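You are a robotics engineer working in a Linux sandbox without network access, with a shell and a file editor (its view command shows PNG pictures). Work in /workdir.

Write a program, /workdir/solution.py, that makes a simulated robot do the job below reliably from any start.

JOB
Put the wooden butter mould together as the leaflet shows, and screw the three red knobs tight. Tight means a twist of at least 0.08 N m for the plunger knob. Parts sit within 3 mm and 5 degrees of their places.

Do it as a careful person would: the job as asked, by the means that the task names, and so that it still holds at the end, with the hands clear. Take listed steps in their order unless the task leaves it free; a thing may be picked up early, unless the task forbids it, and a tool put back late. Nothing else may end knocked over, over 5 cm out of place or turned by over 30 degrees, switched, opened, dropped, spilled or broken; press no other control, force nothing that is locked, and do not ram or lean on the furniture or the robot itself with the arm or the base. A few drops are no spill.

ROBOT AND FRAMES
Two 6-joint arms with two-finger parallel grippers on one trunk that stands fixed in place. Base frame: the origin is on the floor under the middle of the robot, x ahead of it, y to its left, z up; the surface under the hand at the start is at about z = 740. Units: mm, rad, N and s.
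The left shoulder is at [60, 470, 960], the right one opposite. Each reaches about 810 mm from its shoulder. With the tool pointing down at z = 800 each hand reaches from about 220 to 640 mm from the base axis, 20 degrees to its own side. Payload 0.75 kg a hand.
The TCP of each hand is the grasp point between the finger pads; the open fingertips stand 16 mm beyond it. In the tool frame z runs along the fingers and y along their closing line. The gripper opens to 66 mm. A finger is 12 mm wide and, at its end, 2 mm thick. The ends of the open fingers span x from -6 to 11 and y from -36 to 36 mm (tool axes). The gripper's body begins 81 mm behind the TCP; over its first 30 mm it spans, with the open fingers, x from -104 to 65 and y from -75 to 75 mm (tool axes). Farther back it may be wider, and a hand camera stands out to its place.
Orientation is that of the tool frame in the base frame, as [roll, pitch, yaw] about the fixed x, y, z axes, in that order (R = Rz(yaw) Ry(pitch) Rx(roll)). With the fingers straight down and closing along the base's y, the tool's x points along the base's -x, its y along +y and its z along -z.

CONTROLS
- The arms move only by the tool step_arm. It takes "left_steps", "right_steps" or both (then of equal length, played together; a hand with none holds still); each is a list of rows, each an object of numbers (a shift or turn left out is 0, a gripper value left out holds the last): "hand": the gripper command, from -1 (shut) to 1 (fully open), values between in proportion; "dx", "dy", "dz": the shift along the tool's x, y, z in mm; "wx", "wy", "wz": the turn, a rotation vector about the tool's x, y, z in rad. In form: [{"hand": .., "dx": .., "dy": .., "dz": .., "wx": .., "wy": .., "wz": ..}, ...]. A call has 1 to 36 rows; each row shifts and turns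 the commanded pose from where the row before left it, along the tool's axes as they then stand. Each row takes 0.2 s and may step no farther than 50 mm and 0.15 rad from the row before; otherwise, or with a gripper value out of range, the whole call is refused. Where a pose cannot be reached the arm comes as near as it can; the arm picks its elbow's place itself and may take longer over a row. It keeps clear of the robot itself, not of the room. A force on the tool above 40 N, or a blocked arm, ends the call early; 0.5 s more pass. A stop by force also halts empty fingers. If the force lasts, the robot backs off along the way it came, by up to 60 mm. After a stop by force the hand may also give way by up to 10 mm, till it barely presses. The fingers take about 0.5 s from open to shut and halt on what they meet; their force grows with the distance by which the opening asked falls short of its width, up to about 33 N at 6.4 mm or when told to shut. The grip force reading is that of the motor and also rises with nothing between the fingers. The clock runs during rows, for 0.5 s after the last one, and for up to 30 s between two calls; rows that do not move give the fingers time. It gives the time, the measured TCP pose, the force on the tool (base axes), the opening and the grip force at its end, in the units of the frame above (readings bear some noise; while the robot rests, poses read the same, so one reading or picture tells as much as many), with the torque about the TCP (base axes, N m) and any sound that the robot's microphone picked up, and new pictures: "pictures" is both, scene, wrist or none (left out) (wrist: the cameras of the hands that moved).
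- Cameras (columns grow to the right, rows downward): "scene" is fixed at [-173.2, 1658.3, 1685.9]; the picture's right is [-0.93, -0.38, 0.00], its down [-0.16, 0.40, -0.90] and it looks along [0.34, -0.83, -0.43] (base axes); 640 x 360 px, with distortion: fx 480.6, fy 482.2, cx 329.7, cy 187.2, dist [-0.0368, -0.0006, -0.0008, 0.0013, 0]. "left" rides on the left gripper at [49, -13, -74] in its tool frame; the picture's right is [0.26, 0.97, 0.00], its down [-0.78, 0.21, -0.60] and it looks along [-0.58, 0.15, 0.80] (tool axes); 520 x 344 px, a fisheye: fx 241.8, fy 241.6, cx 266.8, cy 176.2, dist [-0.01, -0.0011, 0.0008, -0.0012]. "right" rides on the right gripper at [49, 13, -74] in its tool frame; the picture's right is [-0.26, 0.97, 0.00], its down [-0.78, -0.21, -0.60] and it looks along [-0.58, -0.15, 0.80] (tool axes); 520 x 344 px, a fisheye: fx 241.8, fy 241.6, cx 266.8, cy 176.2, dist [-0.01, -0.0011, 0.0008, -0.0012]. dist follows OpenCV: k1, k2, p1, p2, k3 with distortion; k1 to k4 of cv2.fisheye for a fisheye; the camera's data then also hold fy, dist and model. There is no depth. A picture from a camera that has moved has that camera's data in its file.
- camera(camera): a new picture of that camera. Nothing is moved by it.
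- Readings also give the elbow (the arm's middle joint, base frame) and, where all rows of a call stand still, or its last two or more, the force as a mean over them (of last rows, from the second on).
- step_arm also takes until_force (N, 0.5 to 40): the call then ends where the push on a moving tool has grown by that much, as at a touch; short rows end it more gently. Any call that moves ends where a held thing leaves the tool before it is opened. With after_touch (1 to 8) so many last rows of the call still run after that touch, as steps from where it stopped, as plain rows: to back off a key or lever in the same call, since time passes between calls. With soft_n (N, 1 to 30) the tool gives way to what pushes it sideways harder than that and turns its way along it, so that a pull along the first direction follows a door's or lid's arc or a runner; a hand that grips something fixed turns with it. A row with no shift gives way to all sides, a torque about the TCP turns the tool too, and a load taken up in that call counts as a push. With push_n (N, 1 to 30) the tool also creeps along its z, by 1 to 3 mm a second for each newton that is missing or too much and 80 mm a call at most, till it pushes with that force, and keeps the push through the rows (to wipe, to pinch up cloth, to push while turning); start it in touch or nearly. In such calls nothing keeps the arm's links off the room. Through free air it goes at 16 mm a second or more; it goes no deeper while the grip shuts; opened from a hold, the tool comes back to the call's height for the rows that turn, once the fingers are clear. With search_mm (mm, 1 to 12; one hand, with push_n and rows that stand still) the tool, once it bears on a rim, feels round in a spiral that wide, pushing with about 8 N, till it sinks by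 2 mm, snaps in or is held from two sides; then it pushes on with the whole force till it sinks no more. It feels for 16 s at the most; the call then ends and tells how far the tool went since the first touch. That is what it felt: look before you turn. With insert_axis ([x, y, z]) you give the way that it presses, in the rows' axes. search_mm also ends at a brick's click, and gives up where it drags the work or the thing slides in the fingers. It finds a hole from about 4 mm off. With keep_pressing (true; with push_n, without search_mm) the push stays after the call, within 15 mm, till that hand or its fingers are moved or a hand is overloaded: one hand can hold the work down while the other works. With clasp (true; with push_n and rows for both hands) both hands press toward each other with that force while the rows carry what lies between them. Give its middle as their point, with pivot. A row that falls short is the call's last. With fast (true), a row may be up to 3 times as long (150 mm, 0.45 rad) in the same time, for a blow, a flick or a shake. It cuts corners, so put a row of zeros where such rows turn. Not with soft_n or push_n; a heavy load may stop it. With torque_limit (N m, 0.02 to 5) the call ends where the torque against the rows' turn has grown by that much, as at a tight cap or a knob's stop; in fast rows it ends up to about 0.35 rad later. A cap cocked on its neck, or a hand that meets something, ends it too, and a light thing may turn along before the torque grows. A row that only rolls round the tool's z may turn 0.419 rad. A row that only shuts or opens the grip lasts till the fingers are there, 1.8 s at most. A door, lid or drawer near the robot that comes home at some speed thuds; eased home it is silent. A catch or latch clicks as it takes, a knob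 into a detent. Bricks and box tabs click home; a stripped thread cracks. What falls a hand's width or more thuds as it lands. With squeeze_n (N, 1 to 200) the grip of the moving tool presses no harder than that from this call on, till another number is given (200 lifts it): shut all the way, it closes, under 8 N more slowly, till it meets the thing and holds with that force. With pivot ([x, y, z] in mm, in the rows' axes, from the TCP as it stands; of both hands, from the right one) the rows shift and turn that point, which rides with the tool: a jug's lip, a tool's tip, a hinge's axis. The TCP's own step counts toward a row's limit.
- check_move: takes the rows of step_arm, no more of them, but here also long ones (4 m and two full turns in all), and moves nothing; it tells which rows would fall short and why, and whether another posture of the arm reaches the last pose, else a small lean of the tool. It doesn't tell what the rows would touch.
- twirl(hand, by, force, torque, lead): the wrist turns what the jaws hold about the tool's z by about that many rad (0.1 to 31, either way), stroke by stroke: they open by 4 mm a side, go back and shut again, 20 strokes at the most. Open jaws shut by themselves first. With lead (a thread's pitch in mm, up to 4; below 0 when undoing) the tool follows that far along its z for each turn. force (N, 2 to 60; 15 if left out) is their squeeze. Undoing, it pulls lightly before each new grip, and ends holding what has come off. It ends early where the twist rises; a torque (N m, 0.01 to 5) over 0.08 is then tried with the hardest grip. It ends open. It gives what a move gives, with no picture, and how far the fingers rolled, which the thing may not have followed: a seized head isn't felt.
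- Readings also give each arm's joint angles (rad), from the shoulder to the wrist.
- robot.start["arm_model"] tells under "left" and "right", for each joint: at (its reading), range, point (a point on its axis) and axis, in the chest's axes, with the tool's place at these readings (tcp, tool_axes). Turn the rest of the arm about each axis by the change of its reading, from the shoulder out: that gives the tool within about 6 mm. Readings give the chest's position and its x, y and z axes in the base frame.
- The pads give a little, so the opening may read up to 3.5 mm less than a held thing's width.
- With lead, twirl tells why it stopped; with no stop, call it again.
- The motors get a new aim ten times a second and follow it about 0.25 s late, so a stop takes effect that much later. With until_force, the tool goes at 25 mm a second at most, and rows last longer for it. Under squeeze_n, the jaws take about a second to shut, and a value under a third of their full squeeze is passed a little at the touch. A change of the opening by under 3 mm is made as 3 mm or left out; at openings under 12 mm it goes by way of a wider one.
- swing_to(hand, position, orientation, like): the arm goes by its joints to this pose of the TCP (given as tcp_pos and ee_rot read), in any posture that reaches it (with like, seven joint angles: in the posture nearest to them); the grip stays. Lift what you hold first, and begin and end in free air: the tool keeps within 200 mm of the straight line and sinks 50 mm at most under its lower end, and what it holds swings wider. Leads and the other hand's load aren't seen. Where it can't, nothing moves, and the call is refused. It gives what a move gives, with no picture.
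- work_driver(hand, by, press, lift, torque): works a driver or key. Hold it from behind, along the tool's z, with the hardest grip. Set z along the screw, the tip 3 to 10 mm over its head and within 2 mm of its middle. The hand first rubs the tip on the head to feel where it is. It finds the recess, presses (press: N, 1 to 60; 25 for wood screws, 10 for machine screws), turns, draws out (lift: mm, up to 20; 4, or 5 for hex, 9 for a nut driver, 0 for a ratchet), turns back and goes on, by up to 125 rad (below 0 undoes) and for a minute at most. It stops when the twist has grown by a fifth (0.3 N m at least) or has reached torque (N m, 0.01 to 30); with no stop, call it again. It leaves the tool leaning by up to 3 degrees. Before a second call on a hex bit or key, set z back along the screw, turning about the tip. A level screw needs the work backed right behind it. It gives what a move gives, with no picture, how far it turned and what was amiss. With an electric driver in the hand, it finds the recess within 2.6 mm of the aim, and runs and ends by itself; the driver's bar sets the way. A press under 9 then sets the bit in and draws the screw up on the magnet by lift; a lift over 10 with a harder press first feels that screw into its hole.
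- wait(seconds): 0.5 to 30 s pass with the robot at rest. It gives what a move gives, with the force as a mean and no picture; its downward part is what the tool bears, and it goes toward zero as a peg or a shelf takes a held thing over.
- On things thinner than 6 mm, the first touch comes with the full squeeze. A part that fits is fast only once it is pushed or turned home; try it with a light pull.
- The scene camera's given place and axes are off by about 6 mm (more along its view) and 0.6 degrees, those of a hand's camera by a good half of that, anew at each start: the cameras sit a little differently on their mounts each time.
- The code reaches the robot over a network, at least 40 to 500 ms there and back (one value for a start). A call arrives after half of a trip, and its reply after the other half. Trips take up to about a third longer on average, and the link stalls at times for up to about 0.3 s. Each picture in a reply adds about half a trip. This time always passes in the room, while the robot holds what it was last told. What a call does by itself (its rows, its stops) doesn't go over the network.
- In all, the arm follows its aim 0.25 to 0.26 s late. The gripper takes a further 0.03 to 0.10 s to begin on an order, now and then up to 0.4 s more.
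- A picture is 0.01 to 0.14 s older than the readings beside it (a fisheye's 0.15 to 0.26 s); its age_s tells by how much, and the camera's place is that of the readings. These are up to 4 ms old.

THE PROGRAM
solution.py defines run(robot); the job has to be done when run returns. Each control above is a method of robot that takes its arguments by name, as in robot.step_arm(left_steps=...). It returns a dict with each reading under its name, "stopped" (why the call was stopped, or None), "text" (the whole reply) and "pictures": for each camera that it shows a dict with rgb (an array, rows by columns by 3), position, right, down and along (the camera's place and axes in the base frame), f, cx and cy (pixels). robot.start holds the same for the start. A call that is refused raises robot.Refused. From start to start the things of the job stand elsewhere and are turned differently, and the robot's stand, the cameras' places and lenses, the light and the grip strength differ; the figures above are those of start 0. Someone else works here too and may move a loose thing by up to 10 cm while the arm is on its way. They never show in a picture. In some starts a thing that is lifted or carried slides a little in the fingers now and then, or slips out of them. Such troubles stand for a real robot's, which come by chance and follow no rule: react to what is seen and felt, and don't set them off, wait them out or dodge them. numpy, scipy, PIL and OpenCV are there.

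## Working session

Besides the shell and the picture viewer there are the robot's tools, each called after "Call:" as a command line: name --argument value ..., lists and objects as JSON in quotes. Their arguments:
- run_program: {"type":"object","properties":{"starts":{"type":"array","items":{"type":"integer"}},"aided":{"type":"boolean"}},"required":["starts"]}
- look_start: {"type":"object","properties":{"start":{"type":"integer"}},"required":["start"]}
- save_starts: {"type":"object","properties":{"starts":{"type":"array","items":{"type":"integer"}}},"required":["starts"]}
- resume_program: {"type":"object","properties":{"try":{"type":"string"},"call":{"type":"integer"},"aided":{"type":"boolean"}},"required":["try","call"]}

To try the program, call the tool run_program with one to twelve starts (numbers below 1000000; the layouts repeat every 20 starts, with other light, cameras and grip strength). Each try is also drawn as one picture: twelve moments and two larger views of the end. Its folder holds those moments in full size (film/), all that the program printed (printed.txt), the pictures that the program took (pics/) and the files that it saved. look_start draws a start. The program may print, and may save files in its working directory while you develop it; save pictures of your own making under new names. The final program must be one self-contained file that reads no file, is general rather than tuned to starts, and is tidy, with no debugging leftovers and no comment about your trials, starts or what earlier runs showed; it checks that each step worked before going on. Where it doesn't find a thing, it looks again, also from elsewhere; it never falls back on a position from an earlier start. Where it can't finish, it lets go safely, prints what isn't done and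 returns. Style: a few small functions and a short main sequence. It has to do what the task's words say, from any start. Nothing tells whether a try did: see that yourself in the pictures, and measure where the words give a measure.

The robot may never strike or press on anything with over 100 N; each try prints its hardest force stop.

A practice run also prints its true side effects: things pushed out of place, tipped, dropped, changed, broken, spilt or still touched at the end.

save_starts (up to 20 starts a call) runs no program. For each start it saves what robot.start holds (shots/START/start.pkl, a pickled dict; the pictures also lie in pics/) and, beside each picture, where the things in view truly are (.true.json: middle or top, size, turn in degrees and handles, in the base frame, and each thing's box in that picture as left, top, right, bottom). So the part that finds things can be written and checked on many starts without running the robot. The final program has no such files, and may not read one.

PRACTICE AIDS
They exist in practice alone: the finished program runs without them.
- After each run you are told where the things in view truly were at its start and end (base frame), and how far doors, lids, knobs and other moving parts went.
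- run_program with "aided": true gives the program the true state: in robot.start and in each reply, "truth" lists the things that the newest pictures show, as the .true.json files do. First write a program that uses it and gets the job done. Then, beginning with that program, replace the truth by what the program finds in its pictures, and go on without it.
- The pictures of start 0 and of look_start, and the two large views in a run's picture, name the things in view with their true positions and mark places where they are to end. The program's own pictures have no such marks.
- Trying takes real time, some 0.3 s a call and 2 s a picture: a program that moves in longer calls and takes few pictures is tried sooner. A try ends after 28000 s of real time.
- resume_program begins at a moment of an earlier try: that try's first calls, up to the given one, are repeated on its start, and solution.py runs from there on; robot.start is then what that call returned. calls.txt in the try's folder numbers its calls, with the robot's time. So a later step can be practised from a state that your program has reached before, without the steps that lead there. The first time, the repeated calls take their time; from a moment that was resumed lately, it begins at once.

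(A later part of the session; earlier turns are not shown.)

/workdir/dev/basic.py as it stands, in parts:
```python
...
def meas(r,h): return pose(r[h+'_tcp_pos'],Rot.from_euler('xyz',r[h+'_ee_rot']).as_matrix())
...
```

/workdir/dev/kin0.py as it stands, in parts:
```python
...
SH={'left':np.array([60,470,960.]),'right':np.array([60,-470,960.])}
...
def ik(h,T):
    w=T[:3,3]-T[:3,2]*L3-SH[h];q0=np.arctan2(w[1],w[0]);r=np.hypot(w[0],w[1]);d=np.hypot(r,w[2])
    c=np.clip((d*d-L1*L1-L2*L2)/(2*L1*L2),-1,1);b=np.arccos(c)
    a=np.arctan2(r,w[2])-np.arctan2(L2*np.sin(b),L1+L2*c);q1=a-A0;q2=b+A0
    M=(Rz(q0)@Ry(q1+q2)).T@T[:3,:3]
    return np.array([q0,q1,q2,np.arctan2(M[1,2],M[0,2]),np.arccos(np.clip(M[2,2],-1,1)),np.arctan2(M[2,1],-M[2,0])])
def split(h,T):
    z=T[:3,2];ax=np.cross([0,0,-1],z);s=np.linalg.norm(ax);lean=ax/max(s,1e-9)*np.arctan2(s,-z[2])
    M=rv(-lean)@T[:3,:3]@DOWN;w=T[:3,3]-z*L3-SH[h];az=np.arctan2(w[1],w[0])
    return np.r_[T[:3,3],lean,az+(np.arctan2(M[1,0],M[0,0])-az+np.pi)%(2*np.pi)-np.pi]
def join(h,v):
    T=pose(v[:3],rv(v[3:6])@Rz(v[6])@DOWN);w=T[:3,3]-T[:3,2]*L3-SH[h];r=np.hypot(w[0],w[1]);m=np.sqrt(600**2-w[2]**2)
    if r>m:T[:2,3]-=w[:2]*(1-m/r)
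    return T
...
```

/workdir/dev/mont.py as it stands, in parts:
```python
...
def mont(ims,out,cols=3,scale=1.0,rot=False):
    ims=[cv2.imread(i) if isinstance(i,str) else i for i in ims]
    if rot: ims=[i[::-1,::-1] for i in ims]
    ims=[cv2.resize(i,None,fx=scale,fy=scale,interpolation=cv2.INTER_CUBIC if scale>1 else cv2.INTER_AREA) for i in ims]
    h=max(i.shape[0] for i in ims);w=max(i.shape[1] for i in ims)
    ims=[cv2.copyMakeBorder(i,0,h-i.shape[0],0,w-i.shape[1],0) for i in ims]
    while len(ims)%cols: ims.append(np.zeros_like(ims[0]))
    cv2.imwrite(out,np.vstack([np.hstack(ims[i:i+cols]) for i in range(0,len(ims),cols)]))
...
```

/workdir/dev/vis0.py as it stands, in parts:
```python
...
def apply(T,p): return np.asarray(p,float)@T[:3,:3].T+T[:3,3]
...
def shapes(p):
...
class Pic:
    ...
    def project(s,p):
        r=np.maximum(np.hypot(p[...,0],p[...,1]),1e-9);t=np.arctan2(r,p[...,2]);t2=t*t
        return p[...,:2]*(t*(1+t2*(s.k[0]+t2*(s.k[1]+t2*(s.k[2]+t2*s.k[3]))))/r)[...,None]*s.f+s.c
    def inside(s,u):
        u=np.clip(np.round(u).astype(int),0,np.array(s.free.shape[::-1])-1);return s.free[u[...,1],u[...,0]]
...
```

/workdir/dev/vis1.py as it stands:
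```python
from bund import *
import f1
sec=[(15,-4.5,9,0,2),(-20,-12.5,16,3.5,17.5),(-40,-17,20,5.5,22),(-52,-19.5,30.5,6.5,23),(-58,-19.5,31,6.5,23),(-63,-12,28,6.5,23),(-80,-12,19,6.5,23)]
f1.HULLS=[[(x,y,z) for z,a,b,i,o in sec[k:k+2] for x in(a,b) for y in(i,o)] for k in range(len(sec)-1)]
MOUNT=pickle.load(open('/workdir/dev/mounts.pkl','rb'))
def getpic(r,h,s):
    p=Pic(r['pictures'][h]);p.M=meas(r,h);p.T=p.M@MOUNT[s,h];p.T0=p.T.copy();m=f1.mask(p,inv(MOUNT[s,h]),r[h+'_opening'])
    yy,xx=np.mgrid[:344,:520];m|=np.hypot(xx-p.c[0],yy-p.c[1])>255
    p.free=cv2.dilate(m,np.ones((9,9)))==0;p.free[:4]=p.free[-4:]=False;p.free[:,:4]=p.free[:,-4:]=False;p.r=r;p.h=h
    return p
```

View /workdir/dev/lay.png

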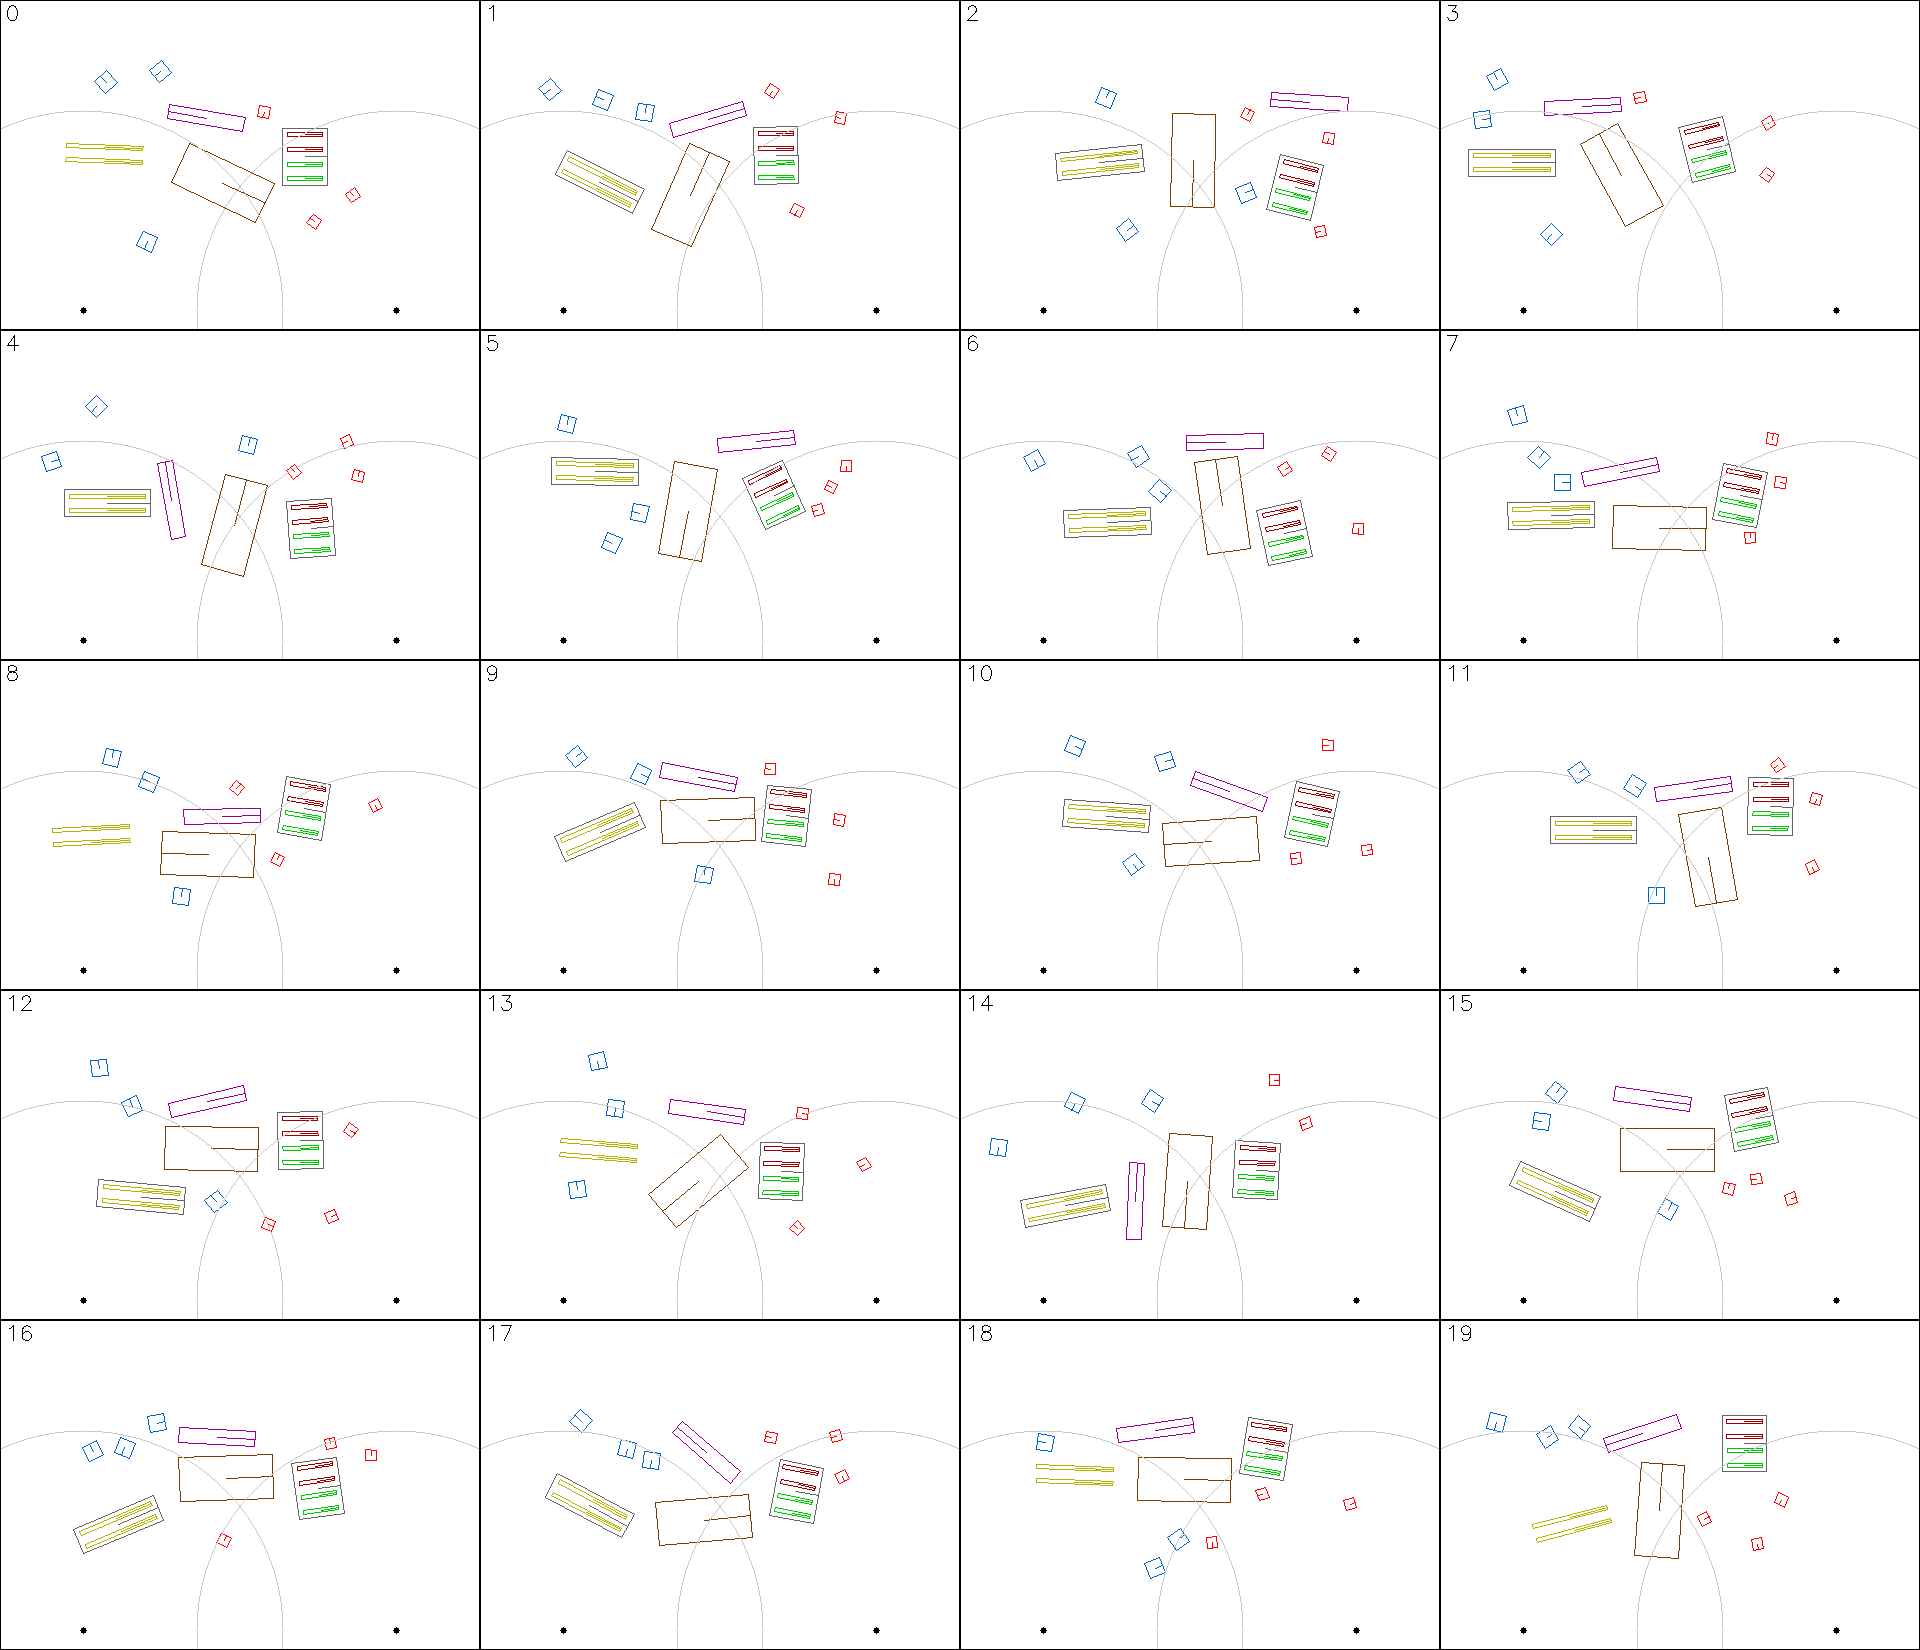

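View /workdir/start0/pics/000_left.png

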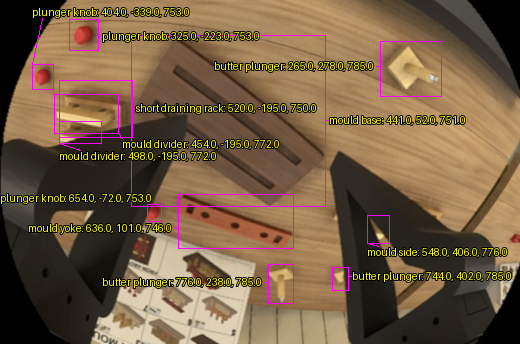

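```bash
cd /workdir/dev; cat > j1.py <<'E'
from kin0 import *
import cv2
np.set_printoptions(precision=1,suppress=True,linewidth=170)
st=pickle.load(open('../shots/0/start.pkl','rb'))
print([ (j['range']) for j in st['arm_model']['right']['joints']] if 'joints' in st['arm_model']['right'] else st['arm_model']['right'])
print([ (j['range']) for j in st['arm_model']['left']['joints']] if 'joints' in st['arm_model']['right'] else '')
for s in(1,7,9):
    L=pickle.load(open(f'../runs/008_start{s}/log.pkl','rb'))
    for h in('left','right'):
        A=meas(L[0][3],h);E=[];D=[];G=[]
        for tag,hh,T,r in L:
            if hh!=h or T is None: continue
            a,b=split(h,A),split(h,T);q=ik(h,T);d=q-ik(h,join(h,b+(a-b)*.3));A=T
            E.append(ik(h,meas(r,h))-q);D.append(d);G.append(np.hypot(*(T[:2,3]-T[:2,2]*120-SH[h][:2])))
        E=np.array(E)*1e3;D=np.array(D);G=np.array(G)
        for sg in(1,-1):
            print(s,h,sg,'mean',np.array([E[D[:,j]*sg>.03,j].mean() for j in range(6)]),'sd',np.array([E[D[:,j]*sg>.03,j].std() for j in range(6)]),'slope/100mm',np.array([np.polyfit(G[D[:,j]*sg>.03]/100,E[D[:,j]*sg>.03,j],1) for j in (1,2)]).ravel())
L=pickle.load(open(f'../runs/009_start0/log.pkl','rb'));h='right';q0=None
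for tag,hh,T,r in L:
    if hh==h and tag in('a','r.5','r-.5','z-2','t-1'):
        q=ik(h,T);m=ik(h,meas(r,h))
        if q0 is None:q0=q
        print(tag,(q-q0)*1e3,(m-q)*1e3)
E
python3 j1.py
```

```text
{'at': [0.58067, 0.07522, 0.0, 1.53781, -0.00017, 1.54374, 0.5777], 'range': [[-3.05433, 3.05433], [-1.81514, 1.22173], [0.0, 0.0], [0.03491, 3.10669], [-3.05433, 3.05433], [-1.8326, 2.19911], [-3.05433, 3.05433]], 'point': [[60.0, -470.0, -48.1], [60.0, -470.0, 0.0], [60.0, -470.0, 0.0], [128.5, -425.1, 294.7], [295.6, -315.4, 286.2], [379.1, -260.6, 282.0], [377.8, -261.5, 177.3]], 'axis': [[0.0, 0.0, 1.0], [-0.5485, 0.8361, 0.0], [0.0, 0.0, 0.0], [-0.5485, 0.8361, 0.0], [0.8354, 0.5481, -0.0423], [-0.5486, 0.8361, -0.0002], [-0.0126, -0.0086, -0.9999]], 'slides': [False, False, False, False, False, False, False], 'tcp': [376.7, -262.4, 82.3], 'tool_axes': [[-0.9999, -0.0021, 0.0119], [-0.0022, 1.0, -0.0085], [-0.0118, -0.0086, -0.9999]]}

1 left 1 mean [  0.8  -9.7  -5.8 -10.6  -3.3   0.9] sd [3.4 5.4 4.2 8.1 4.6 4.4] slope/100mm [  2.9 -24.4  -1.6   0.8]
1 left -1 mean [ 4.  25.   8.8 -5.2 -0.6  8.8] sd [1.9 7.8 5.5 5.9 4.9 5.1] slope/100mm [ 7.4 -3.7 -2.8 22.8]
1 right 1 mean [ -1.8  -1.   -2.2 -22.3  -3.3   1.1] sd [3.5 6.  6.6 4.  5.6 4.8] slope/100mm [  6.6 -35.3   3.1 -15.6]
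1 right -1 mean [  3.7  38.1  17.8 -15.4   3.8   9.8] sd [2.  5.6 9.9 3.8 4.3 5.1] slope/100mm [7.5 5.7 1.7 9. ]
7 left 1 mean [ -2.1  -6.8  -8.  -12.6  -2.7   2. ] sd [3.6 5.6 4.  6.9 4.4 4.6] slope/100mm [  1.2 -12.6  -0.4  -6.4]
7 left -1 mean [ 3.8 28.6  3.7 -4.8  1.5  9.3] sd [1.6 8.  7.3 5.5 4.5 4.3] slope/100mm [ 8.7 -5.4 -1.   8.7]
7 right 1 mean [ -5.2  -8.3  -6.9   3.1   0.8 -10. ] sd [2.3 4.8 3.5 5.6 5.4 4.7] slope/100mm [  2.6 -21.6   0.5  -9.2]
7 right -1 mean [-1.3 27.7  5.9  7.9  6.6 -1.7] sd [2.7 4.8 8.5 4.1 4.3 5.1] slope/100mm [ 6.9 -1.9 -7.2 43. ]
9 left 1 mean [  0.7  -7.2  -8.4 -11.6  -3.2   2.1] sd [4.5 4.2 6.5 7.7 4.4 6.3] slope/100mm [  3.6 -25.6  -4.4   9.6]
9 left -1 mean [ 2.7 22.5  7.3 -5.   3.4  8.4] sd [1.7 7.6 6.  7.3 6.7 6.3] slope/100mm [ 6.9 -4.4 -4.1 27.7]
9 right 1 mean [ -3.5 -10.1  -8.2  -1.4   0.2  -5.5] sd [1.8 5.5 3.6 6.9 5.  3.8] slope/100mm [  4.5 -33.6   2.  -16.9]
9 right -1 mean [ 0.1 24.7  7.9  3.2  7.4  0.2] sd [3.1 5.5 9.3 2.7 3.2 5. ] slope/100mm [ 7.9 -9.3 -8.3 51.7]
a [0. 0. 0. 0. 0. 0.] [-1.1  1.1 -6.1 -3.6  6.9  2.7]
a [   0.    35.5   70.8    0.  -106.3   -0. ] [ -1.3  -2.9 -15.1  -3.6   9.    2.9]
t-1 [   4.9   35.5   70.8    0.  -106.3    4.9] [-1.4 -2.  -8.6 -3.6  3.6 -2.2]
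t-1 [   3.1   35.5   70.8    0.  -106.3    3.1] [ 0.5 -1.9 -8.4 -3.6  3.3 -0.4]
t-1 [   1.3   35.5   70.8    0.  -106.3    1.3] [ 2.3 -2.  -8.6 -3.6  3.6  1.4]
t-1 [  -0.6   35.5   70.8    0.  -106.3   -0.6] [ 3.  -2.2 -7.9 -3.6  3.1  2.1]
t-1 [  -2.4   35.5   70.8    0.  -106.3   -2.4] [ 2.8 -2.2 -7.9 -3.6  3.1  1.9]
t-1 [  -4.3   35.5   70.7    0.  -106.2   -4.3] [ 1.4 -2.1 -8.8 -3.6  3.9  0.5]
t-1 [  -6.1   35.6   70.6    0.  -106.2   -6.1] [  1.5  -0.4 -11.7  -3.6   5.    0.6]
t-1 [  -8.    35.6   70.6    0.  -106.2   -8. ] [ 1.3 -1.3 -9.9 -3.6  4.2  0.4]
t-1 [  -9.8   35.7   70.5    0.  -106.1   -9.8] [  1.4  -1.3 -10.2  -3.5   4.5   0.5]
t-1 [ -11.6   35.7   70.4    0.  -106.1  -11.6] [ 0.9 -2.3 -8.1 -3.5  3.3  0.1]
t-1 [ -13.5   35.8   70.3    0.  -106.   -13.5] [ 2.3 -2.6 -7.6 -3.5  3.1  1.4]
t-1 [ -15.3   35.8   70.1    0.  -106.   -15.3] [ 2.1 -2.  -8.7 -3.5  3.6  1.2]
r.5 [ -15.3   37.9   66.3    0.  -104.2  -15.3] [ 0.1 -2.4 -3.8 -3.6  3.1 -0.8]
r.5 [ -15.3   40.    62.4    0.  -102.4  -15.3] [ 0.  -4.5  0.1 -3.6  1.3 -0.8]
r.5 [ -15.3   42.1   58.5    0.  -100.6  -15.3] [ 0.1 -4.4  3.8 -3.7  0.5 -0.8]
r.5 [-15.2  44.2  54.6   0.  -98.8 -15.2] [ 0.  -6.5  7.7 -3.7 -1.3 -0.8]
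r.5 [-15.2  46.3  50.6   0.  -96.9 -15.2] [-0.3 -4.6  5.8 -3.7 -1.3 -1.1]
r.5 [-15.2  48.4  46.7   0.  -95.1 -15.2] [ 0.3 -3.3  3.8 -3.7 -0.6 -0.6]
r.5 [-15.2  50.5  42.7   0.  -93.3 -15.2] [-0.1 -1.5 -0.3 -3.7  1.7 -1. ]
r.5 [-15.2  52.7  38.7   0.  -91.4 -15.2] [-0.2 -2.3  1.7 -3.7  0.6 -1.1]
r.5 [-15.2  54.8  34.7   0.  -89.5 -15.2] [-0.2 -4.5  5.7 -3.7 -1.3 -1.1]
r.5 [-15.2  56.9  30.7   0.  -87.7 -15.2] [-0.2 -6.6  9.7 -3.7 -3.1 -1.1]
r.5 [-15.1  59.1  26.7   0.  -85.8 -15.1] [-0.4 -5.2  7.8 -3.7 -2.6 -1.3]
r.5 [-15.1  61.3  22.6   0.  -83.9 -15.1] [-0.  -3.1  6.2 -3.7 -3.2 -0.9]
r.5 [-15.1  63.4  18.5   0.  -82.  -15.1] [-0.3 -3.   3.5 -3.7 -0.7 -1.2]
r.5 [-15.1  65.6  14.5   0.  -80.1 -15.1] [-0.2  0.4 -1.3 -3.7  0.9 -1.1]
r.5 [-15.1  67.8  10.3   0.  -78.2 -15.1] [-0.2 -2.1  2.3 -3.7 -0.3 -1.1]
r.5 [-15.1  70.    6.2   0.  -76.2 -15.1] [-0.2 -4.4  6.5 -3.7 -2.2 -1.1]
r-.5 [-15.1  67.8  10.3   0.  -78.2 -15.1] [-0.2 -2.1  2.3 -3.7 -0.3 -1.1]
r-.5 [-15.1  65.6  14.5   0.  -80.1 -15.1] [-0.2  0.  -1.8 -3.7  1.6 -1.1]
r-.5 [-15.1  63.4  18.5   0.  -82.  -15.1] [-0.1  2.2 -5.9 -3.7  3.6 -1.1]
r-.5 [-15.1  61.3  22.6   0.  -83.9 -15.1] [ -0.1   4.4 -10.   -3.7   5.5  -1. ]
r-.5 [-15.1  59.1  26.7   0.  -85.8 -15.1] [ -0.4   6.5 -13.8  -3.7   7.2  -1.3]
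r-.5 [-15.2  56.9  30.7   0.  -87.7 -15.2] [ -0.4   9.  -14.5  -3.7   7.4  -1.3]
r-.5 [-15.2  54.8  34.7   0.  -89.5 -15.2] [ -0.1  11.4 -11.7  -3.8   5.2   1. ]
r-.5 [-15.2  52.7  38.7   0.  -91.4 -15.2] [ -0.4  12.9 -11.8  -3.9   5.8   0.8]
r-.5 [-15.2  50.5  42.7   0.  -93.3 -15.2] [ -0.6  16.9 -15.9  -4.    9.8   0.5]
r-.5 [-15.2  48.4  46.7   0.  -95.1 -15.2] [ -0.6  19.1 -19.7  -4.   11.4   0.6]
r-.5 [-15.2  46.3  50.6   0.  -96.9 -15.2] [ -0.2  18.8 -11.8  -4.1   6.9  -0. ]
r-.5 [-15.2  44.2  54.6   0.  -98.8 -15.2] [ -0.3  20.7 -15.   -4.1   8.2  -0.1]
r-.5 [ -15.3   42.1   58.5    0.  -100.6  -15.3] [ -0.3  24.2 -16.3  -4.2  10.    1. ]
r-.5 [ -15.3   40.    62.4    0.  -102.4  -15.3] [ -0.2  26.3 -20.2  -4.2  11.8   1. ]
r-.5 [ -15.3   37.9   66.3    0.  -104.2  -15.3] [ -0.2  28.4 -24.1  -4.2  13.6   1. ]
r-.5 [ -15.3   35.8   70.1    0.  -106.   -15.3] [ -0.6  29.4 -14.6  -4.4   8.   -1.3]
z-2 [ -15.3   38.    72.9    0.  -111.   -15.3] [ -0.7  27.2 -17.3  -5.4  11.   -1.1]
z-2 [ -15.3   40.2   75.7    0.  -116.   -15.3] [ -0.8  25.5 -19.7  -5.3  13.1  -1.2]
z-2 [ -15.3   42.5   78.4    0.  -120.9  -15.3] [ -0.8  22.7 -14.1  -5.3  10.3  -1.2]
z-2 [ -15.3   44.8   81.1    0.  -125.8  -15.3] [ -0.3  20.9 -15.3  -6.3  10.2  -0.4]
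z-2 [ -15.3   47.1   83.6    0.  -130.7  -15.3] [ -0.5  18.1 -15.5  -6.2   9.3  -0.6]
z-2 [ -15.3   49.5   86.1    0.  -135.6  -15.3] [ -0.5  15.1 -13.8  -6.1   8.6  -0.6]
z-2 [ -15.3   51.9   88.6    0.  -140.4  -15.3] [ -0.3  13.6 -13.4  -6.1   8.7  -0.4]
z-2 [ -15.3   54.3   91.     0.  -145.3  -15.3] [ -0.4  11.2 -12.7  -6.    8.4  -0.4]
z-2 [ -15.3   56.7   93.3    0.  -150.1  -15.3] [ -0.8   8.6 -12.3  -4.9   8.6  -1.1]
z-2 [ -15.3   59.2   95.6    0.  -154.8  -15.3] [ -0.8   5.3 -13.2  -4.9  10.7  -1.1]
z-2 [ -15.3   61.8   97.8    0.  -159.6  -15.3] [ -0.4   2.6 -15.4  -5.8  12.6  -0.4]
z-2 [ -15.3   64.3   99.9    0.  -164.3  -15.3] [ -0.6   1.4 -19.8  -5.8  15.2  -0.6]
z-2 [ -15.3   66.9  102.     0.  -169.   -15.3] [ -1.2  -0.4 -20.1  -4.6  13.4  -1.6]
z-2 [ -15.3   69.6  104.1    0.  -173.6  -15.3] [ -1.5  -2.  -18.   -4.5  10.8  -1.9]
z-2 [ -15.3   72.2  106.     0.  -178.2  -15.3] [ -0.9  -0.1 -21.5  -4.5  12.5  -1.3]
z-2 [ -15.3   74.9  107.9    0.  -182.9  -15.3] [ -1.2  -2.1 -16.3  -4.6   9.3  -1.6]
a [ 132.2  245.8  -91.5    0.  -154.3  132.2] [-2.9 -3.1 -1.5 -8.4  9.6 -2.2]
a [ -90.7 -550.4  702.7    0.  -152.2  -90.7] [  8.3  16.   -5.6   1.9 -12.3  10. ]
a [ -229.7  -265.9   495.    822.5  -641.3 -1287.2] [  3.2 -23.6  20.4  -2.7   2.8   6.7]
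```

```bash
cd /workdir/dev
cat > o1.py <<'E'
from vis1 import *
import json
views,poses,p=pickle.load(open('c2.pkl','rb'));ims=[]
X,Y=np.mgrid[1000:50:-2.5,900:-700:-2.5];P=np.stack([X,Y,0*X+740],-1)
for s in(1,7,9):
    st=[]
    for pic,cid,items in [v for v in views if v[1][1]==s][::2]:
        c=apply(inv(pic.T),P);u=pic.project(c);ok=pic.inside(u)&(c[...,2]>0)
        im=cv2.remap(pic.im,u[...,0].astype(np.float32),u[...,1].astype(np.float32),1);im[~ok]=np.nan;st.append(im)
    im=np.nan_to_num(np.nanmedian(st,0)).astype(np.uint8)[...,::-1].copy()
    for x in range(100,1001,100): cv2.putText(im,str(x),(0,int((1000-x)/2.5)+4),0,.35,(0,255,0));im[int((1000-x)/2.5),30::8]=(0,255,0)
    for y in range(-600,900,200): cv2.putText(im,str(y),(int((900-y)/2.5)-8,375),0,.35,(0,255,0));im[::8,int((900-y)/2.5)]=(0,255,0)
    ims.append(im)
mont(ims,'m.png',3)
for s in range(20):
    T={t['name']:t for c in['scene','left','right'] for t in json.load(open(f'../shots/{s}/pics/000_{c}.true.json'))['things']}
    t=T.get('leaflet');print(s,t and (t['centre'],t['size'],t['yaw']),[k for k in T if k not in shapes(P0) and k!='leaflet'])
E
python3 o1.py 2>/dev/null
```

```text
0 None []
1 None []
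2 None []
3 None []
4 None []
5 None []
6 None []
7 None []
8 None []
9 None []
10 None []
11 None []
12 None []
13 None []
14 None []
15 None []
16 None []
17 None []
18 None []
19 None []
```

View /workdir/dev/m.png

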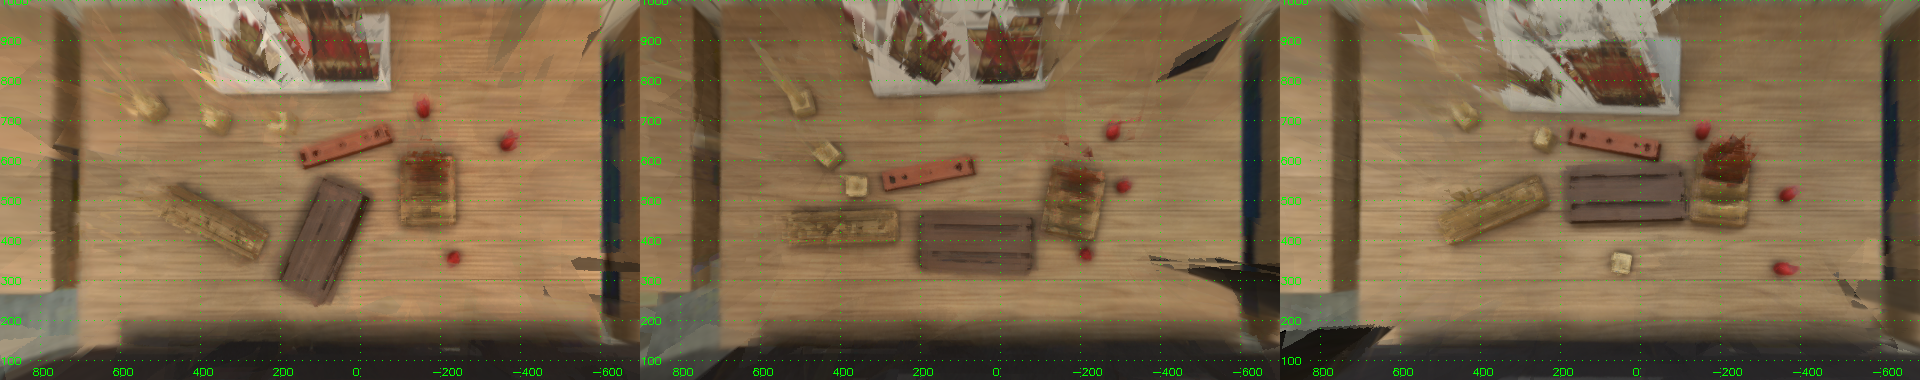

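```bash
cd /workdir/dev; cat > o2.py <<'E'
from vis1 import *
views,poses,p=pickle.load(open('c2.pkl','rb'));ims=[]
Z,X=np.mgrid[1150:650:-1.5,-50:1050:1.5]
for s in(1,7,9):
    num=0;den=0;wh=0
    for pic,cid,items in [v for v in views if v[1][1]==s]:
      for y in(0,100,200):
        c=apply(inv(pic.T),np.stack([X,0*X+y,Z],-1));u=pic.project(c);ok=pic.inside(u)&(c[...,2]>0)
        im=cv2.remap(pic.im,u[...,0].astype(np.float32),u[...,1].astype(np.float32),1)
        g=(im[...,0]<1.3*im[...,2]+3)&ok;num=num+(g&(im[...,2]<90));wh=wh+(g&(im[...,2]>120));den=den+ok
    im=(np.stack([wh/(den+.1),wh/(den+.1),(num/(den+.1))**3],-1)*255).astype(np.uint8)
    for x in range(0,1001,100): cv2.putText(im,str(x),(int((x+50)/1.5)-8,330),0,.35,(0,255,0));im[::8,int((x+50)/1.5)]=(0,255,0)
    for z in range(700,1101,100): cv2.putText(im,str(z),(0,int((1150-z)/1.5)+4),0,.35,(0,255,0));im[int((1150-z)/1.5),::8]=(0,255,0)
    ims.append(im)
ims.append(cv2.imread('../shots/9/pics/000_scene.png'))
mont(ims,'m.png',2)
E
python3 o2.py 2>/dev/null
```

```text
(no output)
```

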